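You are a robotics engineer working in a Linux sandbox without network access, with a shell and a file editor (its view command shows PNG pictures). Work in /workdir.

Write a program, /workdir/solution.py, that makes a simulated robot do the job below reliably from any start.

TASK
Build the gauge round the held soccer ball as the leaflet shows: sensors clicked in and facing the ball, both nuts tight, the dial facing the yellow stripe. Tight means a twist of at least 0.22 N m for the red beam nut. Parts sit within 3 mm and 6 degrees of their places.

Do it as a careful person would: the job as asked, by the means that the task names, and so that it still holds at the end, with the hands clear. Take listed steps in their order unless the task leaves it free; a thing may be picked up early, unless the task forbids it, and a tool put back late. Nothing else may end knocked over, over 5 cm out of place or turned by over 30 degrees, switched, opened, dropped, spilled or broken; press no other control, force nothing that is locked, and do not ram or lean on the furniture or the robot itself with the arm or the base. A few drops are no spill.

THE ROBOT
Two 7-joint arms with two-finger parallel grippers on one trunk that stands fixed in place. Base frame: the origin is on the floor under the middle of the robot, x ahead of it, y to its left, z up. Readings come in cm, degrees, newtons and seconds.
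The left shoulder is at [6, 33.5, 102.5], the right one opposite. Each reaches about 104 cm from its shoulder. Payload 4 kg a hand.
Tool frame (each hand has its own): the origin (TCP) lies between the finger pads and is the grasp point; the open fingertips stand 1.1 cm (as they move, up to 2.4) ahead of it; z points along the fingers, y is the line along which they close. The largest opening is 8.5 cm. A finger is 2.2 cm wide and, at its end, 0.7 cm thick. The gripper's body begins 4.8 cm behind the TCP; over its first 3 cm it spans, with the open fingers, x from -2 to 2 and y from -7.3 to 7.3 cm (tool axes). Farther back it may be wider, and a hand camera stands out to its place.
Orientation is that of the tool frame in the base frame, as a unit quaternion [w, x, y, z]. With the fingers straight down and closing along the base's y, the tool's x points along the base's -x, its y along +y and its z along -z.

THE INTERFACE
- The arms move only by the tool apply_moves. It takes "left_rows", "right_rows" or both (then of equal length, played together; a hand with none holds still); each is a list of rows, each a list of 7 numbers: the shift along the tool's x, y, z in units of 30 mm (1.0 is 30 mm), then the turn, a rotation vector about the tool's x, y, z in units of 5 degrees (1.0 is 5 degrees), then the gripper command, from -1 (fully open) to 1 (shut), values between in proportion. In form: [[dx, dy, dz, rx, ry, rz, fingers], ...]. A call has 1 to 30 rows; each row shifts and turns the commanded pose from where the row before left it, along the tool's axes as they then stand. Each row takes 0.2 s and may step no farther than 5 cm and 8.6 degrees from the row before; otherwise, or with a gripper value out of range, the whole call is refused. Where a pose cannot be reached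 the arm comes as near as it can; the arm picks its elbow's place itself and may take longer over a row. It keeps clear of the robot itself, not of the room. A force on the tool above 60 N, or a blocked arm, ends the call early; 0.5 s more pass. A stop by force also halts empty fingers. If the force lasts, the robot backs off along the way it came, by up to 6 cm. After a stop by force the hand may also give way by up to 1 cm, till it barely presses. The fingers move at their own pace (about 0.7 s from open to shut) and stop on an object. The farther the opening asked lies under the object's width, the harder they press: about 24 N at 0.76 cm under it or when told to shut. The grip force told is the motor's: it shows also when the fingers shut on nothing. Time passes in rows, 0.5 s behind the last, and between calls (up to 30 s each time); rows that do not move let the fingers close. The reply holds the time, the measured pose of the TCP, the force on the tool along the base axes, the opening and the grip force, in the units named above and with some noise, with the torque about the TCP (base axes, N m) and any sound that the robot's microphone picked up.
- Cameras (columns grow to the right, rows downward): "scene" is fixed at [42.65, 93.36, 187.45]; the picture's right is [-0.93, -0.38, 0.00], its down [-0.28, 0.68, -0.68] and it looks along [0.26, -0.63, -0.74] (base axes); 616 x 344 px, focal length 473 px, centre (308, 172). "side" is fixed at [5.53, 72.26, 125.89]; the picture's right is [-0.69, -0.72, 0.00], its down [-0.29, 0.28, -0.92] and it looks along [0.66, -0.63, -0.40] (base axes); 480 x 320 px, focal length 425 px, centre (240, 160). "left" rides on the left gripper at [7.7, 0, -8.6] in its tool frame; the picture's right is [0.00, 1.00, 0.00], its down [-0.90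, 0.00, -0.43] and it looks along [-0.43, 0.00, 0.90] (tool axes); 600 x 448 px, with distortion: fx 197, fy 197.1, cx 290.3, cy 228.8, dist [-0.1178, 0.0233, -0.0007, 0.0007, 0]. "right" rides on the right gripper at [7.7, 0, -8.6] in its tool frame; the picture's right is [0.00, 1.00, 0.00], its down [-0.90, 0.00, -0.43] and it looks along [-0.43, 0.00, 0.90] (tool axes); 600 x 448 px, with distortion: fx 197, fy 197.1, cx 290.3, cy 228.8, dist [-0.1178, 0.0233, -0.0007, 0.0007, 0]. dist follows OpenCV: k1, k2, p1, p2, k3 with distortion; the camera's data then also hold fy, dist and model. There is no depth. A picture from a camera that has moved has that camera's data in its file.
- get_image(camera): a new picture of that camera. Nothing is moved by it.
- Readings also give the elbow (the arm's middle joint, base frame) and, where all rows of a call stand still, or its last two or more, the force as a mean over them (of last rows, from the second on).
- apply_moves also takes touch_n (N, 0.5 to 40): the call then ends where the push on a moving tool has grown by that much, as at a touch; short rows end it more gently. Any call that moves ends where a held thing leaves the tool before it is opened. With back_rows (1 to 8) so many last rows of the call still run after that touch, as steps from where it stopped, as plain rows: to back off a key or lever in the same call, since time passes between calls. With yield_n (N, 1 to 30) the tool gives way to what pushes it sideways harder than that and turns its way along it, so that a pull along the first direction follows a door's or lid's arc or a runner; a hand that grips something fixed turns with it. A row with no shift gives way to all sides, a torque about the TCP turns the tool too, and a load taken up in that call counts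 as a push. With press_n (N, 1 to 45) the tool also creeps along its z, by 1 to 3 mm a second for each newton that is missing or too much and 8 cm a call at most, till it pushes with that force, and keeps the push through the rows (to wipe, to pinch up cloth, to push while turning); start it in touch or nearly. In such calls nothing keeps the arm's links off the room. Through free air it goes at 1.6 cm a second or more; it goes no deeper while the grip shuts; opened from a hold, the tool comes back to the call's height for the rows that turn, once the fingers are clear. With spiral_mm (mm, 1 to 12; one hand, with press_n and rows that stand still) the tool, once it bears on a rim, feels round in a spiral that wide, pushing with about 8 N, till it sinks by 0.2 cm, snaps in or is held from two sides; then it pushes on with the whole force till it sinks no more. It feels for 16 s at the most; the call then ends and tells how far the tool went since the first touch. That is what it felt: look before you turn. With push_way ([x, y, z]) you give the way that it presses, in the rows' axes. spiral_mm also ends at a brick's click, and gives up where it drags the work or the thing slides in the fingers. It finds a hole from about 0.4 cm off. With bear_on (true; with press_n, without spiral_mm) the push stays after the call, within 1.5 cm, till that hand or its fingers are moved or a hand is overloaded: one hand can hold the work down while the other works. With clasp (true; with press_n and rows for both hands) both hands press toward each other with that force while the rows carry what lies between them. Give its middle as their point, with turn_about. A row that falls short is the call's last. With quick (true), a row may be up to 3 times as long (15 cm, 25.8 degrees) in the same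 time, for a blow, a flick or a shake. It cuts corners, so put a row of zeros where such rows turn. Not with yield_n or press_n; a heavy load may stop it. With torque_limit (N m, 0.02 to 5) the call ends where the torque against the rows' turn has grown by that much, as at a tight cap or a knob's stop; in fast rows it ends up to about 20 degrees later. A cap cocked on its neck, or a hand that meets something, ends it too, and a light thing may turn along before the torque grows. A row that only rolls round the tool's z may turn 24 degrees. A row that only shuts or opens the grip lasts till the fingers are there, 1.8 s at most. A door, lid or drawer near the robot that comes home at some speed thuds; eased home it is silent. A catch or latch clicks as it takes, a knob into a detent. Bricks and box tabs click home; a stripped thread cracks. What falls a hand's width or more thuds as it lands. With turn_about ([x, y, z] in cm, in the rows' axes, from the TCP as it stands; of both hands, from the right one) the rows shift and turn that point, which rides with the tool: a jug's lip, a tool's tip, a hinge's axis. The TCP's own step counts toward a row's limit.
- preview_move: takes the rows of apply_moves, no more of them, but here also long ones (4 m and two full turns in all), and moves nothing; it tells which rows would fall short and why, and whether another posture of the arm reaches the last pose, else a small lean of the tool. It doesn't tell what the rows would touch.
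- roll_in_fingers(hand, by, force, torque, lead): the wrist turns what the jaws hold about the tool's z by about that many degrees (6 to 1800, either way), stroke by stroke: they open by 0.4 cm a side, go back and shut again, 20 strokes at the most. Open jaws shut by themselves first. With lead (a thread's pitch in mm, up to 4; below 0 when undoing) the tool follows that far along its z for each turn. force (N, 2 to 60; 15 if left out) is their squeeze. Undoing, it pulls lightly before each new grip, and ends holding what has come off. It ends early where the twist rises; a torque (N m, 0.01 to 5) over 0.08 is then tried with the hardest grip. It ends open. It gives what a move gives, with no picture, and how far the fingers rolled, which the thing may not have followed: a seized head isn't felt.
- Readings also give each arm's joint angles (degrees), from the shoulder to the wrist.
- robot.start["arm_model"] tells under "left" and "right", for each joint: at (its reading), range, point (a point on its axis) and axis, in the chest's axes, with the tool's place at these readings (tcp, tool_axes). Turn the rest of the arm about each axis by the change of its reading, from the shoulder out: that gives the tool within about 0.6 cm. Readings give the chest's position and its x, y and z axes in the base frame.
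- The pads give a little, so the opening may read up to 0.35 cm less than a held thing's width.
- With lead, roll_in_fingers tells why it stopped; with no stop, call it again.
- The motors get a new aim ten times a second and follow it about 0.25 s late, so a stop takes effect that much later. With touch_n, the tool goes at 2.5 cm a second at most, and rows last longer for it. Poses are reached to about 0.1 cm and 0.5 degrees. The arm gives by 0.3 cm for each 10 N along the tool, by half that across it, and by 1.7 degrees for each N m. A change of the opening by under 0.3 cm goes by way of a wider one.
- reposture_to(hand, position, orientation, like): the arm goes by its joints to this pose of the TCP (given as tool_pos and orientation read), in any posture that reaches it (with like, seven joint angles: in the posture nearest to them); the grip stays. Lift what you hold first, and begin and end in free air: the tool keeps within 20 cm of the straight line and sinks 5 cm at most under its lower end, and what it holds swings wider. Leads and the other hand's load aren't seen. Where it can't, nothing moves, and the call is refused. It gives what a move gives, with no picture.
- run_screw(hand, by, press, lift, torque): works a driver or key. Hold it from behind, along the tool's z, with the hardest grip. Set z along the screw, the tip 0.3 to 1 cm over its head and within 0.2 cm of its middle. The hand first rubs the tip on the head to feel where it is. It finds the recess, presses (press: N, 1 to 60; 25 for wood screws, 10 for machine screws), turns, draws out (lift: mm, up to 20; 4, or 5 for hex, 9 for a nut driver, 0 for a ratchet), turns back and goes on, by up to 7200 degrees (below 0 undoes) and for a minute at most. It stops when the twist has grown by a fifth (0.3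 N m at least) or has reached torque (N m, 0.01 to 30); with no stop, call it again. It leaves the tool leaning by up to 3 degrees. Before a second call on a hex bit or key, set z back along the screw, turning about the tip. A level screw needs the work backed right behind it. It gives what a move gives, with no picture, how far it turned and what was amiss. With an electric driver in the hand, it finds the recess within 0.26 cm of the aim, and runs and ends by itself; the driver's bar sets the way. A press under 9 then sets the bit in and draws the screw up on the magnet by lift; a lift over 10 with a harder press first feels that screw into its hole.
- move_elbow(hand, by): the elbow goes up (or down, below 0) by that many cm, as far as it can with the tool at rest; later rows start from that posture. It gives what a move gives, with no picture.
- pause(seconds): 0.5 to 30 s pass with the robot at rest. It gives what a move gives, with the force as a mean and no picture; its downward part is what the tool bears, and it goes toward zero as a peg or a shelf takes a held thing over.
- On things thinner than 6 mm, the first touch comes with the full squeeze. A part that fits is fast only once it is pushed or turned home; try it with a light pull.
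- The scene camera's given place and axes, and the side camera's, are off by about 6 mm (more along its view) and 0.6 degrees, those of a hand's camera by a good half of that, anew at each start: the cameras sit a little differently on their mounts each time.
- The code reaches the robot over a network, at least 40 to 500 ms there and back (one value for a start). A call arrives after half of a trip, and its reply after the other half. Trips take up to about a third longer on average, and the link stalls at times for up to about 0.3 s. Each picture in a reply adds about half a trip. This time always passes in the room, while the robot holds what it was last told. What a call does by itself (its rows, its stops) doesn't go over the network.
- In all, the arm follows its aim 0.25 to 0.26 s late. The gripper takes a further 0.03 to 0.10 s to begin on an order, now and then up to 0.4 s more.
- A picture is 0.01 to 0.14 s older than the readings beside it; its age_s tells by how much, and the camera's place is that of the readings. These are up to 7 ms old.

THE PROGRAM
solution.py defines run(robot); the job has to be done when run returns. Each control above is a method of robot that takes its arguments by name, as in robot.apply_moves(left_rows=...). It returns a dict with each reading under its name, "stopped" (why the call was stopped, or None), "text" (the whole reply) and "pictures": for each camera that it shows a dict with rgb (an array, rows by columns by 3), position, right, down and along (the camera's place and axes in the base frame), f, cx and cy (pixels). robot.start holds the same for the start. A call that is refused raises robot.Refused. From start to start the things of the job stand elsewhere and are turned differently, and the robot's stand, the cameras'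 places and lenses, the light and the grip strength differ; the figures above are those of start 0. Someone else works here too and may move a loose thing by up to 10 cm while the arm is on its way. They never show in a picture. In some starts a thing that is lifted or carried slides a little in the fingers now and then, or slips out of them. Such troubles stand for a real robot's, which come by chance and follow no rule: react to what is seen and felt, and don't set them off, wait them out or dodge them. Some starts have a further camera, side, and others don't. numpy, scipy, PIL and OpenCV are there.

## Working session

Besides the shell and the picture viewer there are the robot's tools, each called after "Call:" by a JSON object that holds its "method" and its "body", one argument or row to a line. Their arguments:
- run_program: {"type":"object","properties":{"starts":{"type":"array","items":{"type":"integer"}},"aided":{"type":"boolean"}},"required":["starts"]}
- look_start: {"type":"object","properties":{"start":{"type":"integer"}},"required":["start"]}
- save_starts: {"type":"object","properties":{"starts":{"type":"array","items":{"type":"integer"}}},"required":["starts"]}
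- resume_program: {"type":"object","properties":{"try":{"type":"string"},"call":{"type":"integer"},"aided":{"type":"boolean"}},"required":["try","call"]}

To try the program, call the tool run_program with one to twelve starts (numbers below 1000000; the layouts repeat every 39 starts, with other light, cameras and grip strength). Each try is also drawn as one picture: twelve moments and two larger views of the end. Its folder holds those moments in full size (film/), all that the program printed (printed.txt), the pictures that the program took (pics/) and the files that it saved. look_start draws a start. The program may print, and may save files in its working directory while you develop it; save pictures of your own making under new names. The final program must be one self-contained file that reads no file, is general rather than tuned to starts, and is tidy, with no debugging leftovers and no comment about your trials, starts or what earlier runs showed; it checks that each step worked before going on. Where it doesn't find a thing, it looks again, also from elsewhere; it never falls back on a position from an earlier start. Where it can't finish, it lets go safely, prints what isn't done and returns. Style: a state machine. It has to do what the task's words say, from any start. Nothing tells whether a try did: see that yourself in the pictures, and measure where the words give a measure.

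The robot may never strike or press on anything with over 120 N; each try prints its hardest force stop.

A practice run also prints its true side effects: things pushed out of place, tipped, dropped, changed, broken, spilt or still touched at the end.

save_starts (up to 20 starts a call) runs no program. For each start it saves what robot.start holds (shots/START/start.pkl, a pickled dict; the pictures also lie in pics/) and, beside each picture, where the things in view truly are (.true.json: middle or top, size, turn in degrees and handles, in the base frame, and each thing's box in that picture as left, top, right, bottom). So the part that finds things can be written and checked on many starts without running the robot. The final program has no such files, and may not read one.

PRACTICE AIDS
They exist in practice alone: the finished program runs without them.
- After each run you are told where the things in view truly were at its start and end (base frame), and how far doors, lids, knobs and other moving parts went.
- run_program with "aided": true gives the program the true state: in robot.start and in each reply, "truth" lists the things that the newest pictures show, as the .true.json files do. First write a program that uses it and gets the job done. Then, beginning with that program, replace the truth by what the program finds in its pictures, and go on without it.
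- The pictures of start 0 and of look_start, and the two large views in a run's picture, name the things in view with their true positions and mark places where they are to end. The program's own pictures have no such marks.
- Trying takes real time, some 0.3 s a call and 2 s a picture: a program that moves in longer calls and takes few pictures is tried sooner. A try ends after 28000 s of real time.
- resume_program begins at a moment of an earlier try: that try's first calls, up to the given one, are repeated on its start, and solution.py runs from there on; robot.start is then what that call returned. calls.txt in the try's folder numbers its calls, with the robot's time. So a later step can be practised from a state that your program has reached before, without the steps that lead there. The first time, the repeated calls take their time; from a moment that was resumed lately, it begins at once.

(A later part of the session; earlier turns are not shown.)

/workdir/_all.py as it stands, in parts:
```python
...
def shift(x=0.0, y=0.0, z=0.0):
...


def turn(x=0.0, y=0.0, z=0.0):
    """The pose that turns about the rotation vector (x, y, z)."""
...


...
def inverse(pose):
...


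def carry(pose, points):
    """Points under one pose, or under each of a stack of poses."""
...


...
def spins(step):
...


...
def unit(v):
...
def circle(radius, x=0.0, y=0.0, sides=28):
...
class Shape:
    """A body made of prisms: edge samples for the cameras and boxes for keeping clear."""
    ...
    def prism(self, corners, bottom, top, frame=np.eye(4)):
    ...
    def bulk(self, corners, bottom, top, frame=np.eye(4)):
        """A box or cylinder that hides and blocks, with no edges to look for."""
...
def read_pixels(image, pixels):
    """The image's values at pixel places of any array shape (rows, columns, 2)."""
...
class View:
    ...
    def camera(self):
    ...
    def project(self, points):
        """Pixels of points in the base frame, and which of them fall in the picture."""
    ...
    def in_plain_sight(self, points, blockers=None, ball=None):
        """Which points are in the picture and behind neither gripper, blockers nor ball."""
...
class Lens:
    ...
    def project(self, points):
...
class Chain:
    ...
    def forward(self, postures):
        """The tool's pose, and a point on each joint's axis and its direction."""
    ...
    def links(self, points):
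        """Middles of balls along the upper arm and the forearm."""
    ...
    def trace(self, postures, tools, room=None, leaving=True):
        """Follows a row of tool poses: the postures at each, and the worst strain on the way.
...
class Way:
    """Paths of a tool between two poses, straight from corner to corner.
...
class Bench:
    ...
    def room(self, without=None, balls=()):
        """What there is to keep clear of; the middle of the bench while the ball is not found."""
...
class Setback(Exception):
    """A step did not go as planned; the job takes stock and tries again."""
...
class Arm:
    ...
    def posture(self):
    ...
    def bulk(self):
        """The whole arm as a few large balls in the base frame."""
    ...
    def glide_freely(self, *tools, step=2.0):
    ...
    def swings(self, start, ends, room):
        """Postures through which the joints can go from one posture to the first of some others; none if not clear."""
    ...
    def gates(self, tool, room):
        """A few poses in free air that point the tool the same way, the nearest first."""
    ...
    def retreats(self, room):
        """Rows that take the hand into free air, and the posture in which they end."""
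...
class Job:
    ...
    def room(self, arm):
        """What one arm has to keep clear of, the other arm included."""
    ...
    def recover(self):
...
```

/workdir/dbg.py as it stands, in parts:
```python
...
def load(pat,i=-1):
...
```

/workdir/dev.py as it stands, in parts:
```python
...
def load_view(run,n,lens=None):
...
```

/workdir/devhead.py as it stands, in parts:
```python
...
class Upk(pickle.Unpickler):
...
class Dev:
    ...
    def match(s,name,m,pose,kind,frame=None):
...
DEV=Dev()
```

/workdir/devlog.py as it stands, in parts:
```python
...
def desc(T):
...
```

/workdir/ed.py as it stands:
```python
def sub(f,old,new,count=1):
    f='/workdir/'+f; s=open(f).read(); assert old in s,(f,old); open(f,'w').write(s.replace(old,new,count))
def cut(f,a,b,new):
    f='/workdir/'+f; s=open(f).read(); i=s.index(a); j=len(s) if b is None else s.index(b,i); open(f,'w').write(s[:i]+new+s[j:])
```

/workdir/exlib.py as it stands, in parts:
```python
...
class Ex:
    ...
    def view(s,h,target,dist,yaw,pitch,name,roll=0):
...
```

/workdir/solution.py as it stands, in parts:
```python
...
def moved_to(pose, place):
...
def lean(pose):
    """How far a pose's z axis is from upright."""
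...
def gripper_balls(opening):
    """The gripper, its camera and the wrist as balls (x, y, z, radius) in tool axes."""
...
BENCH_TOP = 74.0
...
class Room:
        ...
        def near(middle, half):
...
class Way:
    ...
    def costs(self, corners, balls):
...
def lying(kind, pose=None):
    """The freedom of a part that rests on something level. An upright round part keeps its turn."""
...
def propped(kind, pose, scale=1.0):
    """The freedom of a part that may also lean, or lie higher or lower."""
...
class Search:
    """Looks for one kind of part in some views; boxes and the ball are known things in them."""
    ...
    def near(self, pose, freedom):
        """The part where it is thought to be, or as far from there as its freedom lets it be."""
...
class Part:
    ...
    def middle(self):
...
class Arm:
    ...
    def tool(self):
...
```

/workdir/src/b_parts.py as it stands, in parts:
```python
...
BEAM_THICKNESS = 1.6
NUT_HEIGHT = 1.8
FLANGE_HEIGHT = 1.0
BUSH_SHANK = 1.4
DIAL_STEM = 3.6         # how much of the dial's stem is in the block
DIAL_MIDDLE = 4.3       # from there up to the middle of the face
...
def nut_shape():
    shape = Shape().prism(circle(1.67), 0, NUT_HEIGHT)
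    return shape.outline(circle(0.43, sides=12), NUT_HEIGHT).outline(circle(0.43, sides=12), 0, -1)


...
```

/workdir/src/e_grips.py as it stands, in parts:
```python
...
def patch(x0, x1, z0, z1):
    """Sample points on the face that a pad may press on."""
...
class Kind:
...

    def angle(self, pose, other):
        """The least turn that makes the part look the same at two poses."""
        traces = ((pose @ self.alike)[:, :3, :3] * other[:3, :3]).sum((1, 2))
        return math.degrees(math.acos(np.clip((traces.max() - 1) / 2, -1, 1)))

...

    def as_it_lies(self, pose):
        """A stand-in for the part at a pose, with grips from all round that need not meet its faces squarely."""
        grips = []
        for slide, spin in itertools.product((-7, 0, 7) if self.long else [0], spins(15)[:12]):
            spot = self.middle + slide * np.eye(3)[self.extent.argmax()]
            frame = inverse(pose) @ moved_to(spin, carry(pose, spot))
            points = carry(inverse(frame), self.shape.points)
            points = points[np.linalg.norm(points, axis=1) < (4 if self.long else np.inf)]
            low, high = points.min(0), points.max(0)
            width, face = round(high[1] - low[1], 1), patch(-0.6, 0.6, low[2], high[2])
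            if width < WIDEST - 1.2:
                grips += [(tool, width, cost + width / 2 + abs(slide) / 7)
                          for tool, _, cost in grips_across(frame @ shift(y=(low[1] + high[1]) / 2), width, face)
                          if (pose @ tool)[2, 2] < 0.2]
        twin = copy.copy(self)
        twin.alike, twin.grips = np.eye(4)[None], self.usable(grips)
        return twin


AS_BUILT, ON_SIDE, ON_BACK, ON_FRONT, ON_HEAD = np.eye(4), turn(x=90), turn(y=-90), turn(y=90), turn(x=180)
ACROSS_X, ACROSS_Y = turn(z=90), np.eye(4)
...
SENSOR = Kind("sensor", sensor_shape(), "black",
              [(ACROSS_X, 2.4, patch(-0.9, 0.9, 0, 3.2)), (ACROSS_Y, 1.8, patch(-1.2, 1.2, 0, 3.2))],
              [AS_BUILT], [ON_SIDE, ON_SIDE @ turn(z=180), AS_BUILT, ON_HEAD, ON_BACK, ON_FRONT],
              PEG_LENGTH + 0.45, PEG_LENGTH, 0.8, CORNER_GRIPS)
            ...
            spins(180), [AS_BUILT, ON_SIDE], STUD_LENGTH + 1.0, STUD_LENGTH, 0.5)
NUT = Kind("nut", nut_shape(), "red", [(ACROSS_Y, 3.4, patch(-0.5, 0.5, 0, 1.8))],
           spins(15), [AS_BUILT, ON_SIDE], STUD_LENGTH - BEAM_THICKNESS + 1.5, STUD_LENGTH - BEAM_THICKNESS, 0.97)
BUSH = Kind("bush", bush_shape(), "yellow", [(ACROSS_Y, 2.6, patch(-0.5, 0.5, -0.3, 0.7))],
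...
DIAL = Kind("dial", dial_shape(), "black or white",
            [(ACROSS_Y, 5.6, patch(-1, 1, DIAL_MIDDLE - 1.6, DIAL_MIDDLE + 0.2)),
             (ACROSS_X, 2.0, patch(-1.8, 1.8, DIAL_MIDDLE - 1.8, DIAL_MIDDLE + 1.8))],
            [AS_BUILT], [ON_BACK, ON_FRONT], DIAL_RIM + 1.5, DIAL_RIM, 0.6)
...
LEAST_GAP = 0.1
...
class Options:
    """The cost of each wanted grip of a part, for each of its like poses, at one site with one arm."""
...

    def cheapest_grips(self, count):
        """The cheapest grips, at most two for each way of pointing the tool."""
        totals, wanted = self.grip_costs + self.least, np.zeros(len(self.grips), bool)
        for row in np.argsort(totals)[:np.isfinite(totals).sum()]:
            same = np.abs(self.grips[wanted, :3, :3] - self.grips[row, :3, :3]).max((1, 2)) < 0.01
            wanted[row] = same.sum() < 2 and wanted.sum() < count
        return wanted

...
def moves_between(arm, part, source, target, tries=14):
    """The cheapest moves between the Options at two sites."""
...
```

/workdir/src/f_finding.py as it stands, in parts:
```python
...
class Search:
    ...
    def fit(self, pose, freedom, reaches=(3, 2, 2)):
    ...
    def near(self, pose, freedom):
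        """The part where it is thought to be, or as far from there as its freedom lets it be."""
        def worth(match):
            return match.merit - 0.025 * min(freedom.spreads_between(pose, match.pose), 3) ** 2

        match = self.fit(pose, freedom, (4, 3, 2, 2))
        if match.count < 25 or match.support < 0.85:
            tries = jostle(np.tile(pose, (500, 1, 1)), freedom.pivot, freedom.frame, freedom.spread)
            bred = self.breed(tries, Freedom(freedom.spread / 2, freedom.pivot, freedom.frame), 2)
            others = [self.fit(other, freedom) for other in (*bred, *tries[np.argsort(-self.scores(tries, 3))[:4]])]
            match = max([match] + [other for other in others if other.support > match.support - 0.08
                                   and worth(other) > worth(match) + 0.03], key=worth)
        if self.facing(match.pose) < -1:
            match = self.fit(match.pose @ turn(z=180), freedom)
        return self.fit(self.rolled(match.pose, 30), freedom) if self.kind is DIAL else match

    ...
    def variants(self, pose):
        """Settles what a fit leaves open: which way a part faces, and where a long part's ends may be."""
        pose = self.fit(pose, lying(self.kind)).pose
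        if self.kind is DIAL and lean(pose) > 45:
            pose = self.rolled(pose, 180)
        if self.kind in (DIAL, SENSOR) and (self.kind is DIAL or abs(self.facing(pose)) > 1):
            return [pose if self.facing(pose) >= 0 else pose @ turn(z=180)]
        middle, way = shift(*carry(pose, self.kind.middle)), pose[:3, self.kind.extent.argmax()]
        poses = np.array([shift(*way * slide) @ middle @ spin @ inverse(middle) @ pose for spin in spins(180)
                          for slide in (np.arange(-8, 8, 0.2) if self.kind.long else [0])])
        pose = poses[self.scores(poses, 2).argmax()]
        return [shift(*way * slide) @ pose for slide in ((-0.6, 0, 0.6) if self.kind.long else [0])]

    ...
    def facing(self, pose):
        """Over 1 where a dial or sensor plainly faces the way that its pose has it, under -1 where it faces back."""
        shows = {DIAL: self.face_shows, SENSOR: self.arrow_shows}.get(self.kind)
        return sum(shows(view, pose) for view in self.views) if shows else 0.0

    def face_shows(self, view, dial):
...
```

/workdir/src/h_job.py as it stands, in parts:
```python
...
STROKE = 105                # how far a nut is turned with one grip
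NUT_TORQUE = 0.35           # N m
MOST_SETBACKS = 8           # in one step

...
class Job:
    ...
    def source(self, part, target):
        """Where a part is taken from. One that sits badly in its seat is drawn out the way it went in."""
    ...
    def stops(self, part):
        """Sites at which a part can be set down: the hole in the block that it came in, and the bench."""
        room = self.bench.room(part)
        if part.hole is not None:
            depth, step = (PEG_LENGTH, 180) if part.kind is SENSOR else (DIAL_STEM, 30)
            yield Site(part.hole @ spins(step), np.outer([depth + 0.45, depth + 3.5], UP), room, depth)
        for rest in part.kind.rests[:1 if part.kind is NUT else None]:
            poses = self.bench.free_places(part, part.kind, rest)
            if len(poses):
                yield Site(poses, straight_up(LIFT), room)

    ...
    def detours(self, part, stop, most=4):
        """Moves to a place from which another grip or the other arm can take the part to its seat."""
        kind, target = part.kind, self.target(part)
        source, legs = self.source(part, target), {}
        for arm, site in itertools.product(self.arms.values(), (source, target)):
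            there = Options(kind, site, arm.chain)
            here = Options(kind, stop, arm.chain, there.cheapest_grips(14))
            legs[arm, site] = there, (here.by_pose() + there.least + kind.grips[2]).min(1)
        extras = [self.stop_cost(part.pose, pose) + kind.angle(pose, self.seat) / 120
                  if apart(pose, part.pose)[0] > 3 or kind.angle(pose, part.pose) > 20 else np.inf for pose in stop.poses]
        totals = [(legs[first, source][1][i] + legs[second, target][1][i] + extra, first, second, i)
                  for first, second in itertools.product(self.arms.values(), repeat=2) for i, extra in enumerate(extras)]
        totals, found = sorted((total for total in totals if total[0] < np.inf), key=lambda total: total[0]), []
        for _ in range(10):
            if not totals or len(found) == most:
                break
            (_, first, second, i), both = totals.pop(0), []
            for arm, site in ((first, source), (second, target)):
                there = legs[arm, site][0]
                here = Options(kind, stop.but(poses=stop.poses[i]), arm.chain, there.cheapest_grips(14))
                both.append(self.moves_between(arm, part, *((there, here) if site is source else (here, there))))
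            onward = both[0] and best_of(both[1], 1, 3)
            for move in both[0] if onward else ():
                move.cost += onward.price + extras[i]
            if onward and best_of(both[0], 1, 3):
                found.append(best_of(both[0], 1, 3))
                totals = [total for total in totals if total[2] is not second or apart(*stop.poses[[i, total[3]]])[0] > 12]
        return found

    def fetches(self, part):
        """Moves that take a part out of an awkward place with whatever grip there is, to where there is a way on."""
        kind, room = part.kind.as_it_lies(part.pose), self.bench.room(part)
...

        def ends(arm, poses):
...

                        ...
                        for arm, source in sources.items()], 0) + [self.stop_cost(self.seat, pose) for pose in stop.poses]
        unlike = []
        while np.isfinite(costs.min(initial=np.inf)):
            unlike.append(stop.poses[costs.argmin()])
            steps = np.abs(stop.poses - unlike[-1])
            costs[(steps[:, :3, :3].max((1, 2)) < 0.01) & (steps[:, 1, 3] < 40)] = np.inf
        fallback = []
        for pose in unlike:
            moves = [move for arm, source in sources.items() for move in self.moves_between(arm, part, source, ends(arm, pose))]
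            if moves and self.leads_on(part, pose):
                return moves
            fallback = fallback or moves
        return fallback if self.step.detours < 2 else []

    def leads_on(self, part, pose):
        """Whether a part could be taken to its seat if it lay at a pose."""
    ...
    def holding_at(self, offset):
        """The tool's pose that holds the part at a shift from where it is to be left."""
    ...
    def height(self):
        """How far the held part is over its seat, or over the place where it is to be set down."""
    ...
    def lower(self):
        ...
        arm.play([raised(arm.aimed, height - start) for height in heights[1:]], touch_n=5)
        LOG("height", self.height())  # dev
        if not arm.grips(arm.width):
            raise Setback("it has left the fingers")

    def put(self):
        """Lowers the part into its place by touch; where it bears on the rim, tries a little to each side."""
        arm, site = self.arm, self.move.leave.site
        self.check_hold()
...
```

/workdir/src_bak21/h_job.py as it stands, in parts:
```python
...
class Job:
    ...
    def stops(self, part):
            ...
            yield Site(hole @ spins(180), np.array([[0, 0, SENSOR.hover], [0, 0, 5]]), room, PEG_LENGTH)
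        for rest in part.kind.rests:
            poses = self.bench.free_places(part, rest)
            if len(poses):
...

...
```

```bash
cd /workdir; cat > e1.py <<'EOF'
from ed import *
sub('src/b_parts.py','''NUT_HEIGHT = 1.8
''','''NUT_HEIGHT = 1.8
COLLAR_HEIGHT = 0.4     # under the nut's head
COLLAR_RADIUS = 0.9
''')
sub('src/b_parts.py','''    shape = Shape().prism(circle(1.67), 0, NUT_HEIGHT)
''','''    shape = Shape().prism(circle(1.67), COLLAR_HEIGHT, NUT_HEIGHT).prism(circle(COLLAR_RADIUS, sides=16), 0, COLLAR_HEIGHT)
''')
sub('src/e_grips.py','''[(ACROSS_Y, 3.4, patch(-0.5, 0.5, 0, 1.8))],
           spins(15), [AS_BUILT, ON_SIDE], ''','''[(ACROSS_Y, 3.4, patch(-0.5, 0.5, 0.2, NUT_HEIGHT))],
           spins(15), [AS_BUILT, ON_SIDE, ON_HEAD], ''')
sub('src/e_grips.py','''    def angle(self, pose, other):
''','''    def turned_round(self, pose):
        """The pose in which the part fills nearly the same room, but faces the other way."""
        return pose @ (shift(z=NUT_HEIGHT) @ ON_HEAD if self is NUT else turn(z=180))

    def angle(self, pose, other):
''')
sub('src/f_finding.py','''            match = self.fit(match.pose @ turn(z=180), freedom)
''','''            match = self.fit(self.kind.turned_round(match.pose), freedom)
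''')
sub('src/f_finding.py','''        if self.kind in (DIAL, SENSOR) and (self.kind is DIAL or abs(self.facing(pose)) > 1):
            return [pose if self.facing(pose) >= 0 else pose @ turn(z=180)]
''','''        if self.kind is DIAL or abs(self.facing(pose)) > 1:
            return [pose if self.facing(pose) >= 0 else self.kind.turned_round(pose)]
''')
sub('src/f_finding.py','''        """Over 1 where a dial or sensor plainly faces the way that its pose has it, under -1 where it faces back."""
        shows = {DIAL: self.face_shows, SENSOR: self.arrow_shows}.get(self.kind)
        return sum(shows(view, pose) for view in self.views) if shows else 0.0
''','''        """Over 1 where a part plainly faces the way that its pose has it, under -1 where it faces back."""
        shows = {DIAL: self.face_shows, SENSOR: self.arrow_shows, NUT: self.collar_shows}.get(self.kind)
        return sum(shows(view, pose) for view in self.views) if shows else 0.0

    def collar_shows(self, view, nut):
        """Compares the side of the nut that is in view with its plain top or its collar, which has a shadow round it."""
        eye = carry(inverse(nut), view.camera[:3, 3])
        rings = carry(nut, np.array([[*point, NUT_HEIGHT * (eye[2] > 0)] for wider in (-0.12, 0.12, 0.23, 0.47)
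                                     for point in circle(COLLAR_RADIUS + wider, sides=24)]))
        seen = view.in_plain_sight(rings, self.blockers, self.ball).reshape(4, -1).all(0)
        if seen.sum() < 8 or np.linalg.norm(eye) > 25 or abs(unit(eye)[2]) < 0.8:
            return 0.0
        light = np.log(read_pixels(view.smooth, view.project(rings)[0][None])[0].sum(1) + 10).reshape(4, -1)[:, seen]
        step = np.median(light[0] - light[1]) - np.median(light[2] - light[3])
        return np.sign(eye[2]) * (0.05 - step) / 0.03
''')
sub('src/h_job.py','''        for rest in part.kind.rests[:1 if part.kind is NUT else None]:
''','''        for rest in part.kind.rests:
''')
sub('src/h_job.py','''                LOG("height", self.height())  # dev
        return self.screw if kind is NUT else self.release
''','''                LOG("height", self.height())  # dev
        if kind is NUT and self.height() < THREAD_HEIGHT / 2:
            arm.glide_freely(self.holding_at(site.lead[0]), step=1.0)
            arm.held = kind.turned_round(arm.held)
            raise Setback("it slid over the thread, so it is upside down")
        return self.screw if kind is NUT else self.release
''')
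sub('src/h_job.py','''NUT_TORQUE = 0.35           # N m
''','''THREAD_HEIGHT = 0.75        # how far over its seat a nut meets the thread
NUT_TORQUE = 0.35           # N m
''')
EOF
python3 e1.py; cat t_mc.py; cat t2.py; cat dbg.py; cat build.py
```

```text
"""t_mc.py KIND seed n [mode]: random rest/place; plans till the seat. mode 'far' = anywhere"""
import sys,pickle,os,time,numpy as np,resource
os.makedirs('/tmp/mv_start0',exist_ok=True); os.chdir('/tmp/mv_start0'); sys.path.insert(0,'/workdir'); sys.path.insert(0,'/tmp/mvsol')
import solution as S, tools
from solution import *
S.LOG.f=open('/dev/null','w')
K=getattr(S,sys.argv[1]); rng=np.random.default_rng(int(sys.argv[2]))
class R:
    class Refused(Exception): pass
def make(L):
    r=R(); r.start=pickle.load(open(f'/workdir/shots/{L}/start.pkl','rb')); job=Job(r); DEV.start=L
    job.bench.base=shift(71.83,-9.81,75.2); DEV.fill(job); return job
fixed=eval(sys.argv[4]) if len(sys.argv)>4 else None
for it in range(int(sys.argv[3])):
    L=rng.integers(39); job=make(L); b=job.bench
    steps=[s for s in job.steps if s.kind is K]; step=steps[-1]
    same=[p for p in b.parts if p.kind is K]; part=same[rng.integers(len(same))]
    for s in job.steps:
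        if s is step: break
        p=next(p for p in b.parts if p.kind is s.kind and not p.built and p is not part); p.pose=b.base@s.seat; p.built=s.done=True
    for _ in range(300):
        ri=rng.integers(len(K.rests)); x,y,yaw=rng.uniform(53,102),rng.uniform(-62,40),rng.uniform(0,360)
        if fixed: x,y,yaw,ri=fixed[it]
        T=shift(x,y,74)@turn(z=yaw)@K.rests[ri]
        if on_bench(carry(T,K.balls[:,:3]),0.5).all() and Room([LEAFLET,*b.things(part)],[*b.ball,11]).tool_gaps(T[None],K.balls)[0]>0.3: break
    else: continue
    part.pose=T; job.step=step; t=time.process_time(); res=[]
    try:
        for n in range(8):
            job.plan(); m=job.move; res.append('%s%s %.1f'%(job.arm.hand[0],'F' if m.loose else '',m.cost))
            if job.final: break
            part.pose=m.leave.part; res[-1]+=' -> %s'%part.middle[:2].round()
        else: res.append('LOOP')
    except Setback as e: res.append('NOWAY')
    print(K.name,L,'(%.0f,%.0f,%.0f,%d)'%(x,y,yaw,ri),' | '.join(res),'%.0fs %dMB'%(time.process_time()-t,resource.getrusage(0).ru_maxrss//1000),flush=True)
from dbg import *
DEV.robot=type('R',(),dict(start=pickle.load(open('shots/18/start.pkl','rb'))))()
for c in glob.glob(sys.argv[1]):
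    job=Upk(open(c,'rb')).load(); arm=job.arm; mv=job.move; room=job.room(arm); goal=mv.take.back
    print(c,desc(goal),'now',arm.posture.round(),'\n   want',mv.postures.round().tolist()[:3],'elbow',arm.chain.forward(mv.postures)[1][:3,3].round().tolist())
    print('own',arm.chain.trace(mv.postures,mv.path,room)[1],arm.chain.trace(mv.postures,mv.path,mv.take.site.room)[1],arm.chain.trace(mv.postures,mv.path)[1])
    for gate in arm.gates(goal,room):
        rows=Way(arm.chain,room,arm.balls(),gate,goal).rows()
        if rows is None: print('  gate',gate[:3,3],'no rows'); continue
        trail,strains=arm.chain.trace(mv.postures,[*rows[::-1],gate]); starts=trail[-1,np.isfinite(strains)]
        s2=arm.chain.trace(starts,[gate,*rows,*mv.path],room)[1] if len(starts) else None
        print('  gate',gate[:3,3],len(rows),strains,s2, None if s2 is None else [len(arm.swings(arm.posture,starts[i:i+1],room)) for i in range(len(starts))])
import sys,glob; sys.path.insert(0,'/workdir')
import solution as S
from solution import *
class R:
    class Refused(Exception): pass
DEV.robot=R()
def load(pat,i=-1):
    fs=sorted(glob.glob(pat),key=lambda f:int(f.split('-')[-2])); return Upk(open(fs[i],'rb')).load()
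R.start=pickle.load(open('/workdir/shots/0/start.pkl','rb'))
import sys,glob,re,os
src=''.join(open(f).read() for f in sorted(glob.glob('/workdir/src/[a-y]_*.py')))
if sys.argv[1]=='final':
    src=''.join(l for l in src.splitlines(True) if not l.rstrip().endswith('# dev'))
else:
    extra=[open(a).read() if a.endswith('.py') else a for a in sys.argv[2:]]
    src=src+open('/workdir/devhead.py').read()+'\n'+'\n'.join(extra)+'''
def run(robot):
    job=DEV.make(robot)
    try: job.run()
    except Done: pass
    except Exception:
        import traceback; LOG(traceback.format_exc()); raise
'''
open('/workdir/solution.py','w').write(src)
```

```bash
cd /workdir; cat > t35.py <<'EOF'
from dev import *
rows=pickle.load(open('nutviews.pkl','rb'))
for run,n,what,tilt in rows:
    v=load_view(run,n); m=pickle.load(open(f'runs/{run}/m{n:04d}.pkl','rb'))
    P=m['prior']
    if what in('approach','between') and P[2,3]<80: P=moved_to(np.eye(4),np.r_[P[:2,3],74])
    s=Search([v],NUT,[],None); fr=lying(NUT,P) if what!='hold' else propped(NUT,P,.5)
    a=s.near(P,fr); b=s.near(NUT.turned_round(P),fr)
    bad=(lean(a.pose)>90)!=(tilt>90) or (lean(b.pose)>90)!=(tilt>90)
    if bad or tilt>90 or min(s.facing(a.pose),s.facing(b.pose))<1.3 or a.support<.8: print(run,n,what,tilt,'%.0f %.0f'%(lean(a.pose),lean(b.pose)),'facing %.1f %.1f'%(s.facing(a.pose),s.facing(b.pose)),'sup %.2f %.2f n %d'%(a.support,b.support,a.count),'BAD'*bad)
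EOF
export OPENBLAS_NUM_THREADS=1; python3 t35.py & python3 build.py dev; mkdir -p /tmp/mvsol; cp solution.py /tmp/mvsol/; python3 t_mc.py NUT 1 6 "[(88,-36,0,2),(72.4,-37.4,0,2),(89.8,-37.8,0,2),(60,-20,0,2),(65,20,0,2),(70,-45,0,0)]"; wait
```

```text
025_start20 503 between 0 0 0 facing 1.8 1.8 sup 0.75 0.78 n 30 
025_start23 505 inspect 0 0 0 facing 1.8 1.8 sup 0.76 0.76 n 38 
025_start24 478 approach 180 180 180 facing 4.9 4.9 sup 0.96 0.96 n 65 
025_start24 480 between 180 180 180 facing 13.1 13.1 sup 0.90 0.90 n 61 
025_start24 483 hold 180 178 178 facing 14.0 14.1 sup 0.98 0.98 n 61 
025_start24 605 approach 180 180 180 facing 2.5 2.5 sup 0.85 0.85 n 58 
025_start24 607 between 180 178 178 facing 11.0 11.1 sup 0.91 0.91 n 62 
025_start27 398 between 0 0 0 facing 2.3 2.4 sup 0.68 0.66 n 34 
025_start27 489 approach 180 180 180 facing 5.9 5.9 sup 0.87 0.87 n 59 
025_start27 498 approach 180 180 180 facing 4.9 4.9 sup 0.84 0.84 n 57 
025_start28 498 between 0 0 0 facing 1.9 1.9 sup 0.68 0.68 n 27 
025_start29 393 approach 180 180 180 facing 3.7 3.7 sup 1.00 1.00 n 68 
025_start29 395 between 180 180 180 facing 8.1 8.1 sup 1.00 1.00 n 68 
025_start29 398 hold 179 180 179 facing 13.0 13.3 sup 0.92 0.94 n 55 
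025_start29 520 approach 180 180 180 facing 3.1 3.1 sup 0.97 0.97 n 66 
025_start29 522 between 180 179 179 facing 9.4 9.4 sup 0.87 0.88 n 59 
nut 18 (88,-36,0,2) r 18.3 -> [ 58. -26.] | l 8.3 61s 334MB
Still running in the background as job /tmp/bash_jobs.1000/eaefd8a9959f (pid 12095).
```

```bash
cat /tmp/bash_jobs.1000/eaefd8a9959f/stdout | tail -8; cat /tmp/bash_jobs.1000/eaefd8a9959f/stderr | tail; ls /tmp/bash_jobs.1000/eaefd8a9959f/; ps aux --sort=-%cpu | head -5 | cut -c1-200; free -m
```

```text
025_start29 520 approach 180 180 180 facing 3.1 3.1 sup 0.97 0.97 n 66 
025_start29 522 between 180 179 179 facing 9.4 9.4 sup 0.87 0.88 n 59 
nut 18 (88,-36,0,2) r 18.3 -> [ 58. -26.] | l 8.3 61s 334MB
nut 37 (72,-37,0,2) rF 4.6 -> [58.  9.] | lF 4.8 -> [68. 23.] | r 15.9 -> [62. 16.] | l 8.0 1826s 386MB
nut 3 (90,-38,0,2) r 18.1 -> [ 58. -19.] | l 8.1 51s 386MB
nut 29 (60,-20,0,2) l 16.4 -> [62. 16.] | l 8.0 49s 386MB
nut 35 (65,20,0,2) r 16.1 -> [62. 16.] | l 8.0 50s 386MB
nut 10 (70,-45,0,0) r 10.0 7s 386MB
pid
rc
stderr
stdout
waiter
USER       PID %CPU %MEM    VSZ   RSS TTY      STAT START   TIME COMMAND
root         1  0.5  0.3  69452 14792 ?        S<Ll Dec21   4:49 /process_api --firecracker-init --addr 0.0.0.0:2024 --max-ws-buffer-size 32768 --block-local-connections --log-vsock-port 5002 --contro
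root       445  0.0  0.0   5568  1092 ?        Sl   Dec21   0:11 line_io_tools/binary_backend --uid 1000 --gid 1000 --startup-timeout 60 --env {"AWS_CA_BUNDLE": "/etc/ssl/certs/ca-certificates.crt", "
root     11874  0.0  0.0      0     0 ?        I    08:00   0:00 [kworker/0:1-events]
               total        used        free      shared  buff/cache   available
Mem:            3987         293        3773          13          89        3693
Swap:              0           0           0
```

```bash
cd /workdir; cat > e1.py <<'EOF'
from ed import *
cut('src/h_job.py','''        unlike = []
''','''        return fallback if''','''        fallback = []
        while np.isfinite(costs.min(initial=np.inf)):
            pose = stop.poses[costs.argmin()]
            moves = [move for arm, source in sources.items() for move in self.moves_between(arm, part, source, ends(arm, pose))]
            if moves and self.leads_on(part, pose):
                return moves
            fallback, judge = fallback or moves, part.kind if moves else kind
            costs[[judge.angle(other, pose) < 1 and abs(other - pose)[1, 3] < 40 for other in stop.poses]] = np.inf
''')
sub('src/e_grips.py','''    def as_it_lies(self, pose):
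''','''    def over_bench(self, pose):
        """Which of the grips keep the hand over the bench's top with the part at a pose."""
        tools, widths, _ = self.grips
        heights = (pose @ self.alike)[:, 2] @ tools
        return np.array([(rows[:, :3] @ balls[:3] + rows[:, 3:] - balls[3]).min(1).max() > BENCH_TOP + LEAST_GAP
                         for rows, balls in zip(heights, (gripper_balls(width).T for width in widths))])

    def as_it_lies(self, pose):
''')
sub('src/e_grips.py','''    def cheapest_grips(self, count):
        """The cheapest grips, at most two for each way of pointing the tool."""
        totals, wanted = self.grip_costs + self.least, np.zeros(len(self.grips), bool)
''','''    def cheapest_grips(self, among=True, count=14):
        """The cheapest grips, at most two for each way of pointing the tool."""
        totals, wanted = np.where(among, self.grip_costs + self.least, np.inf), np.zeros(len(self.grips), bool)
''')
sub('src/h_job.py','''        source, legs = self.source(part, target), {}
        for arm, site in itertools.product(self.arms.values(), (source, target)):
            there = Options(kind, site, arm.chain)
            here = Options(kind, stop, arm.chain, there.cheapest_grips(14))
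''','''        source, fitting, legs = self.source(part, target), kind.over_bench(stop.poses[0]), {}
        for arm, site in itertools.product(self.arms.values(), (source, target)):
            there = Options(kind, site, arm.chain, fitting)
            here = Options(kind, stop, arm.chain, there.cheapest_grips())
''')
sub('src/h_job.py','there.cheapest_grips(14))','there.cheapest_grips())')
sub('src/h_job.py','.cheapest_grips(14))','.cheapest_grips())')
sub('src/e_grips.py','''    def cheapest_grips(self, among=True, count=14):
        """The cheapest grips, at most two for each way of pointing the tool."""
        totals, wanted = np.where(among, self.grip_costs + self.least, np.inf), np.zeros(len(self.grips), bool)
''','''    def cheapest_grips(self, count=14):
        """The cheapest grips, at most two for each way of pointing the tool."""
        totals, wanted = self.grip_costs + self.least, np.zeros(len(self.grips), bool)
''')
sub('t_mc.py',"' -> %s'%part.middle[:2].round()","' -> %s lean %.0f'%(part.middle[:2].round(),lean(part.pose))")
sub('t_mc.py',"res.append('%s%s %.1f'%(job.arm.hand[0],'F' if m.loose else '',m.cost))","res.append('%s%s %.1f [%s > %s]'%(job.arm.hand[0],'F' if m.loose else '',m.cost,desc(m.take.tool).split(']')[1],desc(m.leave.tool).split(']')[1]))")
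EOF
python3 e1.py; export OPENBLAS_NUM_THREADS=1; python3 build.py dev; cp solution.py /tmp/mvsol/; (timeout 400 python3 t_mc.py NUT 1 3 "[(88,-36,0,2),(72.4,-37.4,0,2),(89.8,-37.8,0,2)]" &  timeout 400 python3 t_mc.py NUT 2 3 "[(60,-20,0,2),(65,20,0,2),(72,17,0,2)]"; wait)
```

```text
nut 18 (88,-36,0,2) r 18.2 [ yaw15 pitch40 camup >  yaw120 pitch50 camdown] -> [ 58. -26.] lean 90 | l 8.3 [ yaw-60 pitch60 camup >  yaw30 pitch30 camdown] 56s 331MB
nut 32 (60,-20,0,2) r 16.6 [ yaw-30 pitch30 camdown >  yaw60 pitch60 camup] -> [62. 16.] lean 90 | l 8.0 [ yaw-120 pitch50 camdown >  yaw30 pitch40 camup] 59s 326MB
nut 37 (72,-37,0,2) r 17.0 [ yaw45 pitch30 camdown >  yaw60 pitch60 camup] -> [62. 16.] lean 90 | l 8.0 [ yaw-120 pitch50 camdown >  yaw30 pitch40 camup] 47s 340MB
nut 11 (65,20,0,2) r 15.7 [ yaw-0 pitch30 camdown >  yaw60 pitch60 camup] -> [62. 16.] lean 90 | l 8.0 [ yaw-120 pitch50 camdown >  yaw30 pitch40 camup] 48s 338MB
nut 3 (90,-38,0,2) r 17.8 [ yaw15 pitch40 camdown >  yaw120 pitch50 camup] -> [ 58. -19.] lean 90 | l 8.1 [ yaw-60 pitch60 camup >  yaw30 pitch30 camdown] 54s 340MB
nut 7 (72,17,0,2) l 15.5 [ yaw-90 pitch30 camdown >  yaw60 pitch60 camup] -> [62. 16.] lean 90 | l 8.0 [ yaw-120 pitch50 camdown >  yaw30 pitch40 camup] 54s 338MB
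```

```bash
cd /workdir; export OPENBLAS_NUM_THREADS=1; for r in 18 19 25 27; do grep -A1 "SETBACK the .* no way" runs/025_start$r/log.txt | grep "==" | sed "s/^/$r /"; done; cat > t2.py <<'EOF'
from dbg import *
import re
for a in sys.argv[1:]:
    run,n=a.split(':'); st=int(run.split('start')[1])
    DEV.robot=type('R',(),dict(start=pickle.load(open(f'shots/{st%39}/start.pkl','rb'))))()
    c=sorted(glob.glob(f'runs/{run}/st_{n}-*recover.pkl'))[0]
    job=Upk(open(c,'rb')).load(); arm=job.arm; mv=job.move; room=job.room(arm); goal=mv.take.back
    print(c,desc(arm.tool),'->',desc(goal),'now',arm.posture.round(),'\n   want',mv.postures.round().tolist()[:3],'elbow',arm.chain.forward(mv.postures)[1][:3,3].round().tolist())
    print('own',arm.chain.trace(mv.postures,mv.path,room)[1],arm.chain.trace(mv.postures,mv.path,mv.take.site.room)[1],arm.chain.trace(mv.postures,mv.path)[1])
    for gate in arm.gates(goal,room):
        rows=Way(arm.chain,room,arm.balls(),gate,goal).rows()
        if rows is None: print('  gate',gate[:3,3],'no rows'); continue
        trail,strains=arm.chain.trace(mv.postures,[*rows[::-1],gate]); starts=trail[-1,np.isfinite(strains)]
        s2=arm.chain.trace(starts,[gate,*rows,*mv.path],room)[1] if len(starts) else None
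        print('  gate',gate[:3,3],len(rows),strains,s2, None if s2 is None else [len(arm.swings(arm.posture,starts[i:i+1],room)) for i in range(len(starts))])
    print('  retreats',[(len(r),p.round().tolist()) for r,p in arm.retreats(room)])
EOF
python3 t2.py 025_start27:482 025_start27:490 025_start27:500
```

```text
18 == left spacer/recover n 148 cpu 194 mem 255
19 == right carrier/recover n 173 cpu 234 mem 256
25 == left spacer/recover n 128 cpu 110 mem 255
27 == left carrier/recover n 196 cpu 194 mem 256
27 == right nut/recover n 387 cpu 324 mem 256
27 == right nut/recover n 388 cpu 342 mem 256
27 == left nut/recover n 482 cpu 378 mem 256
27 == left nut/recover n 490 cpu 461 mem 256
27 == left nut/recover n 500 cpu 512 mem 256
runs/025_start27/st_482-1335.4-204-recover.pkl p[ 69.5 -31.  114.6] yaw59 pitch30 camup -> p[ 83.8 -37.5  82.2] yaw-4 pitch45 camup now [ -7.  38.  12.  42. -36.  92.  72.] 
   want [[32.0, 82.0, 83.0, 83.0, -119.0, 56.0, 60.0]] elbow [[42.0, -12.0, 108.0]]
own [inf] [1.07] [0.65]
  gate [ 62. -45. 111.] 10 [0.] [inf] [1]
  gate [ 62. -30. 122.] 13 [0.] [inf] [0]
  gate [ 54. -15. 111.] 15 [0.] [inf] [0]
  gate [ 62.   0. 122.] 19 [0.] [1.06] [0]
  retreats [(5, [-5.0, 14.0, 12.0, 86.0, -33.0, 75.0, 84.0]), (7, [14.0, 13.0, 11.0, 68.0, -27.0, 82.0, 55.0]), (9, [-7.0, -7.0, 14.0, 89.0, -28.0, 92.0, 78.0]), (10, [33.0, 19.0, 9.0, 80.0, -23.0, 59.0, 44.0]), (11, [25.0, 16.0, 30.0, 78.0, -9.0, 78.0, 4.0])]
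runs/025_start27/st_490-1407.3-215-recover.pkl p[ 85.  -39.5  83.3] yaw15 pitch35 camup -> p[ 81.7 -37.7  80.5] yaw-0 pitch60 camup now [ 10.  65.  49.  64. -82.  52.  64.] 
   want [[-6.0, 59.0, -0.0, 97.0, 8.0, -35.0, -4.0], [5.0, 59.0, 17.0, 97.0, 17.0, -38.0, -25.0], [-16.0, 60.0, -17.0, 96.0, -2.0, -35.0, 18.0]] elbow [[42.0, -37.0, 124.0], [42.0, -30.0, 124.0], [41.0, -44.0, 123.0]]
own [inf inf inf] [0.47 0.47 0.91] [0.29 0.3  0.1 ]
  gate [ 62. -45. 122.] 14 [0.3  0.14 0.3 ] [inf inf inf] [1, 2, 1]
  gate [ 62. -15. 122.] 16 [0.28 0.29  inf] [inf inf] [0, 0]
  gate [ 54. -30. 122.] 15 [0.3 0.3 0.3] [inf inf inf] [1, 1, 1]
  gate [ 62. -45. 100.] 9 [0.07 0.09 0.07] [inf inf inf] [1, 0, 0]
  retreats [(3, [10.0, 60.0, 53.0, 60.0, -76.0, 58.0, 56.0]), (8, [17.0, 30.0, 60.0, 101.0, -68.0, 58.0, 82.0]), (12, [92.0, 6.0, 105.0, 106.0, -29.0, 46.0, 35.0]), (12, [18.0, 23.0, 69.0, 69.0, -52.0, 83.0, 53.0]), (15, [67.0, 26.0, 82.0, 71.0, -40.0, 71.0, 18.0]), (8, [21.0, 44.0, 70.0, 76.0, -47.0, 80.0, 45.0])]
runs/025_start27/st_500-1467.2-226-recover.pkl p[ 81.3 -37.7  90.7] yaw-0 pitch30 camup -> p[ 82.7 -42.2  79.8] yaw31 pitch64 camup now [-5. 48. -0. 66. -4. 36.  7.] 
   want [[4.0, 83.0, 62.0, 77.0, -138.0, 86.0, 109.0]] elbow [[48.0, -31.0, 107.0]]
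own [inf] [0.44] [0.18]
  gate [ 62. -30. 122.] 13 [0.04] [inf] [0]
  gate [ 62.   0. 122.] 19 [0.12] [inf] [0]
  gate [ 54. -15. 122.] 17 [0.07] [inf] [0]
  gate [ 54.  15. 100.] 24 [0.] [inf] [0]
  retreats [(3, [-4.0, 44.0, 0.0, 59.0, -3.0, 47.0, 6.0]), (7, [-23.0, 21.0, -9.0, 98.0, -8.0, 32.0, 22.0]), (10, [3.0, 3.0, -2.0, 100.0, 4.0, 48.0, -7.0]), (10, [-18.0, 16.0, -3.0, 64.0, -7.0, 71.0, 17.0]), (13, [27.0, 19.0, 6.0, 60.0, 10.0, 74.0, -23.0]), (7, [-14.0, 31.0, -1.0, 74.0, -2.0, 65.0, 14.0])]
```

```bash
cd /workdir; export OPENBLAS_NUM_THREADS=1; cat > t36.py <<'EOF'
from dbg import *
import re
for a in sys.argv[1:]:
    run,n=a.split(':'); st=int(run.split('start')[1])
    DEV.robot=type('R',(),dict(start=pickle.load(open(f'shots/{st%39}/start.pkl','rb'))))()
    c=sorted(glob.glob(f'runs/{run}/st_{n}-*recover.pkl'))[0]
    job=Upk(open(c,'rb')).load(); arm=job.arm; mv=job.move; room=job.room(arm); goal=mv.take.back
    other=[a for a in job.arms.values() if a is not arm][0]
    tr=arm.chain.trace(mv.postures[:1],mv.path)[0][:,0]; L=arm.chain.links(arm.chain.forward(tr)[1]); B=other.bulk()
    d=np.linalg.norm(L[:,:,None]-B[:,:3],axis=3)-7-B[:,3]; i,j,k=np.unravel_index(d.argmin(),d.shape)
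    print(a,arm.hand,desc(goal),'->',desc(mv.leave.tool),'other',desc(other.tool),'gap %.1f'%d.min(),L[i,j].round(),j,B[k].round(),k,arm.chain.trace(mv.postures,mv.path,room)[1][:2])
EOF
python3 t36.py 025_start27:482 025_start27:490 025_start27:500 025_start27:196 025_start27:387 025_start27:388 025_start18:148 025_start19:173 025_start25:128
```

```text
025_start27:482 right p[ 83.8 -37.5  82.2] yaw-4 pitch45 camup -> p[ 71.7   6.4 107.6] yaw90 pitch60 camup other p[ 41.9  37.8 108. ] yaw-0 pitch25 camup gap -2.7 [ 20.   2. 124.] 4 [ 19.   8. 134.   7.] 3 [inf]
025_start27:490 right p[ 81.7 -37.7  80.5] yaw-0 pitch60 camup -> p[67.4 22.  77.7] yaw60 pitch60 camup other p[ 41.9  37.8 108. ] yaw-0 pitch25 camup gap -2.1 [ 15.  -3. 130.] 3 [ 19.   8. 134.   7.] 3 [inf inf]
025_start27:500 right p[ 82.7 -42.2  79.8] yaw31 pitch64 camup -> p[ 71.7   6.6 107.7] yaw90 pitch60 camup other p[ 41.9  37.8 108. ] yaw-0 pitch25 camup gap -3.3 [ 20.   1. 126.] 4 [ 19.   8. 134.   7.] 3 [inf]
025_start27:196 right p[ 66.9 -40.7  84.7] yaw106 pitch20 camup -> p[62.  16.9 77.2] yaw90 pitch20 camup other p[ 41.9  38.  108.1] yaw-1 pitch25 camup gap 21.7 [ 56.   4. 108.] 7 [ 41.  38. 110.   8.] 9 [0.34 0.47]
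025_start27:387 right p[55.1 12.1 84.1] yaw-44 pitch30 camup -> p[ 71.5 -27.7 107.7] yaw60 pitch30 camup other p[ 41.9  37.8 108. ] yaw-0 pitch25 camup gap -0.1 [ 44.  23. 111.] 8 [ 41.  38. 110.   8.] 9 [0.94  inf]
025_start27:388 right p[54.  10.1 84.1] yaw-14 pitch30 camup -> p[ 71.5 -27.7 107.7] yaw60 pitch30 camup other p[ 41.9  37.8 108. ] yaw-0 pitch25 camup gap -1.6 [ 24.  -0. 126.] 4 [ 19.   8. 134.   7.] 3 [0.78  inf]
025_start18:148 right p[ 81.7 -30.8  89.3] yaw-15 pitch10 camup -> p[ 74.9 -40.   81.3] yaw0 pitch10 camup other p[ 42.   38.1 108. ] yaw0 pitch25 camup gap 51.7 [ 46. -30. 115.] 3 [ 40.  38. 120.  10.] 10 [1.12 1.13]
025_start19:173 right p[ 50.3 -21.6  80.5] yaw-30 pitch60 camup -> p[ 71.6 -27.7  88.7] yaw90 pitch60 camup other p[ 42.   37.9 108. ] yaw1 pitch25 camup gap 15.8 [  5.   8. 112.] 3 [  2.  36. 123.   7.] 0 [2.21]
025_start25:128 right p[ 79.7 -34.3  84.8] yaw22 pitch10 camdown -> p[70.7  7.7 83.4] yaw-0 pitch80 camup other p[ 42.   37.9 108. ] yaw-0 pitch25 camup gap -1.9 [ 38.  25. 106.] 8 [ 41.  38. 110.   8.] 9 [inf]
```

```bash
cd /workdir; export OPENBLAS_NUM_THREADS=1; python3 t2.py 025_start27:196 025_start27:387 025_start18:148 025_start19:173 | cut -c1-330; python3 lg.py 025_start18 146 150 all | cut -c1-200 | tail -12;  python3 lg.py 025_start19 170 174 all | cut -c1-200| tail -12; python3 lg.py 025_start27 193 197 all | cut -c1-200| tail -12
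```

```text
runs/025_start27/st_196-505.4-84-recover.pkl p[ 71.7 -28.7  96.9] yaw90 pitch63 camup -> p[ 66.9 -40.7  84.7] yaw106 pitch20 camup now [ -19.   68.    2.   35.  120. -101.  -69.] 
   want [[1.0, 65.0, 50.0, 49.0, 123.0, -96.0, -38.0], [-22.0, 61.0, -17.0, 48.0, -3.0, 82.0, 119.0], [4.0, 70.0, 67.0, 49.0, 108.0, -103.0, -35.0]] elbow [[44.0, -33.0, 120.0], [40.0, -47.0, 123.0], [46.0, -31.0, 116.0]]
own [0.34 0.47 0.39 0.47 0.46 0.68 0.78 0.81] [0.34 0.47 0.39 0.47 0.46 0.68 0.78 0.81] [0.16 0.29 0.2  0.29 0.27 0.5  0.6  0.62]
  gate [ 54. -45. 100.] 6 [0.19 0.   0.65 0.   0.34 0.04 0.04  inf] [0.39 0.47 0.83 0.75 0.53 0.68 0.79] [0, 0, 0, 0, 0, 0, 0]
  gate [ 46. -30. 100.] 8 [0.02 0.   0.2  0.   0.27 0.   0.05  inf] [0.33 0.47 0.39 0.47 0.46 0.68  inf] [0, 0, 0, 0, 0, 0, 0]
  gate [ 38. -45. 100.] 9 [0.02 0.   0.2  0.   0.43 0.05 0.2   inf] [0.37 0.47 0.4  0.92 0.62 0.68  inf] [0, 0, 0, 0, 0, 0, 0]
  gate [ 54. -15. 111.] 11 [0.32 0.    inf 0.   0.27 0.1  0.03  inf] [0.5  0.47 0.47 0.46 0.68  inf] [0, 0, 0, 0, 0, 0]
  retreats []
runs/025_start27/st_387-1010.6-181-recover.pkl p[ 53.8 -31.8 105.5] yaw1 pitch20 camup -> p[55.1 12.1 84.1] yaw-44 pitch30 camup now [22. 10. 25. 98. -6. 53.  5.] 
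   want [[46.0, 67.0, -33.0, 44.0, -122.0, -87.0, 63.0], [61.0, 64.0, 17.0, 46.0, -165.0, -76.0, 79.0]] elbow [[33.0, -6.0, 119.0], [25.0, -0.0, 121.0]]
own [0.94  inf] [0.47 0.35] [0.44 0.35]
  gate [ 46. -15. 100.] 9 [0.   0.35] [inf inf] [1, 1]
  gate [ 54.   0. 111.] 8 [0.21 0.35] [inf inf] [1, 0]
  gate [ 54. -30. 100.] 12 [0.   0.35] [inf inf] [2, 1]
  gate [ 46. -15. 122.] 13 [0.24 0.35] [inf inf] [1, 1]
  retreats [(0, [22.0, 10.0, 25.0, 98.0, -6.0, 53.0, 5.0]), (3, [23.0, 8.0, 26.0, 86.0, -4.0, 67.0, 3.0]), (2, [25.0, 9.0, 25.0, 89.0, -3.0, 63.0, -0.0]), (4, [3.0, 16.0, 27.0, 102.0, -20.0, 46.0, 34.0]), (6, [45.0, 4.0, 15.0, 94.0, 10.0, 65.0, -33.0]), (6, [5.0, 12.0, 32.0, 65.0, -15.0, 86.0, 24.0]), (2, [22.0, 16.0, 25.0, 78.0
runs/025_start18/st_148-408.3-64-recover.pkl p[ 64.1 -27.4  89.3] yaw-0 pitch60 camup -> p[ 81.7 -30.8  89.3] yaw-15 pitch10 camup now [  56.   63.   72.  133. -150.   58.  110.] 
   want [[5.0, 68.0, 16.0, 18.0, -12.0, 84.0, -15.0], [3.0, 69.0, -0.0, 18.0, 3.0, 84.0, -18.0], [1.0, 69.0, -16.0, 18.0, 18.0, 84.0, -20.0]] elbow [[45.0, -30.0, 118.0], [45.0, -32.0, 118.0], [45.0, -33.0, 118.0]]
own [1.12 1.13 1.16 1.19 1.23] [1.12 1.13 1.16 1.19 1.23] [0.63 0.66 0.7  0.73 0.75]
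  gate [ 62. -45. 100.] no rows
  gate [ 54. -30. 100.] no rows
  gate [ 54. -15. 111.] no rows
  gate [ 46. -45. 100.] no rows
  retreats [(3, [61.0, 48.0, 79.0, 130.0, -137.0, 47.0, 108.0]), (12, [99.0, 16.0, 113.0, 106.0, -51.0, 27.0, 43.0]), (12, [80.0, -6.0, 36.0, 107.0, -117.0, -45.0, 104.0]), (10, [51.0, 34.0, 77.0, 95.0, -39.0, 70.0, 32.0])]
runs/025_start19/st_173-423.8-79-recover.pkl p[ 56.8 -25.2  85.5] yaw165 pitch0 camdown -> p[ 50.3 -21.6  80.5] yaw-30 pitch60 camup now [ 26.  41.  28.  89. -22.  56. -21.] 
   want [[92.0, 76.0, 63.0, 130.0, 3.0, -6.0, -97.0]] elbow [[5.0, 8.0, 112.0]]
own [2.21] [2.21] [1.8]
  gate [ 54. -15. 111.] 11 [0.4] [inf] [1]
  gate [ 46.   0. 100.] 9 [0.4] [inf] [0]
  gate [ 54. -30. 122.] 14 [0.4] [inf] [1]
  gate [ 54.   0. 122.] 14 [0.4] [inf] [0]
  retreats [(3, [27.0, 35.0, 31.0, 83.0, -19.0, 67.0, -23.0]), (5, [24.0, 27.0, 33.0, 83.0, -15.0, 74.0, -20.0]), (6, [47.0, 21.0, 33.0, 92.0, -12.0, 70.0, -42.0]), (7, [2.0, 40.0, 31.0, 61.0, -20.0, 84.0, -5.0]), (8, [9.0, 19.0, 36.0, 95.0, -12.0, 69.0, -1.0]), (6, [23.0, 20.0, 26.0, 94.0, -10.0, 59.0, 6.0])]
 strain inf 1.04
SETBACK the right arm finds no way to its next place
== left spacer/recover n 148 cpu 194 mem 255
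== left spacer/look_round n 148 cpu 194 mem 255
== left spacer/next_step n 148 cpu 194 mem 255
== left spacer/plan n 148 cpu 194 mem 255
plan False right 4.25 0.51 p[ 82.4 -31.2 78.2] yaw60 pitch40 camup 6.60 -> p[74.8 22.9 78.2] yaw30 pitch40 camup 6.60
 route 46 risk 5.1 [[81 -32 80] [75 -36 84] [69 -40 87] [65 -39 88] [63 -32 87] [60 -25 86] [58 -18 85] [56 -11 84] [54 -4 83] [56 3 83] [58 10 83] [60 18 83] [63 24 83] [71 23 85] [75 22 84] [75 23 8
== left spacer/approach n 148 cpu 235 mem 255
 #149 t439.6 r apply1 p[ 64.12 -27.35 89.26] F[-0.21 -0.14 -0.16] T[-0.02 -0.04 0.01] w6.57/0.0
 strain 0.56 1.11
 preview every row is in reach
== right carrier/approach n 172 cpu 230 mem 256
 #173 t423.8 r apply1 p[ 56.8 -25.19 85.47] F[0.0 -0.02 -0.2] T[0.0 0.01 -0.02] w6.18/0.1
 strain inf 2.97
SETBACK the right arm finds no way to its next place
== right carrier/recover n 173 cpu 234 mem 256
 #174 t432.0 r apply4 {touch_n: 10} p[ 56.83 -25.21 93.57] F[-0.5 -0.4 0.9] T[0.01 0.01 0.02] w6.18/0.2
== right carrier/look_round n 174 cpu 234 mem 256
== right carrier/next_step n 174 cpu 234 mem 256
== right carrier/plan n 174 cpu 234 mem 256
plan True right 5.61 0.96 p[ 56.3 -25. 76.7] yaw-30 pitch70 camup 6.20 -> p[ 71.6 -27.8 88.9] yaw90 pitch70 camup 6.20
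 route 40 risk 8.2 [[58 -27 81] [61 -33 85] [64 -38 88] [67 -39 89] [70 -40 89] [73 -41 89] [74 -40 91] [74 -38 97] [74 -37 102] [74 -35 107] [73 -33 112] [73 -31 112] [72 -29 111] [72 -28 111]]
== right carrier/approach n 174 cpu 242 mem 256
 route 31 risk 6.5 [[66 -37 83] [65 -35 90] [62 -30 90] [59 -24 87] [56 -18 83] [55 -13 83] [54 -8 87] [55 -2 88] [57 5 85] [60 12 83] [62 17 81]]
== left carrier/approach n 195 cpu 177 mem 256
 #196 t505.4 r apply1 p[ 71.68 -28.74 96.93] F[-0.21 0.2 0.12] T[-0.01 0.0 0.03] w5.42/0.0
SETBACK the right arm finds no way to its next place
== left carrier/recover n 196 cpu 194 mem 256
 #197 t525.8 r apply5 {touch_n: 10} p[ 71.85 -35.75 100.69] F[-0.3 -0.3 -0.3] T[0.03 -0.01 0.01] w5.42/0.1
== left carrier/look_round n 197 cpu 194 mem 256
== left carrier/next_step n 197 cpu 194 mem 256
== left carrier/plan n 197 cpu 194 mem 256
plan False right 8.44 0.18 p[ 66.2 -38.2 77.2] yaw106 pitch30 camup 6.20 -> p[62. 16.8 77.2] yaw90 pitch30 camup 6.20
 route 45 risk 8.9 [[66 -37 82] [62 -31 87] [60 -26 92] [57 -21 96] [56 -14 97] [56 -6 96] [57 1 94] [59 7 89] [62 13 85] [62 17 83] [63 21 82] [63 24 81] [63 22 81] [62 20 81] [62 18 81]]
== left carrier/approach n 197 cpu 203 mem 256
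```

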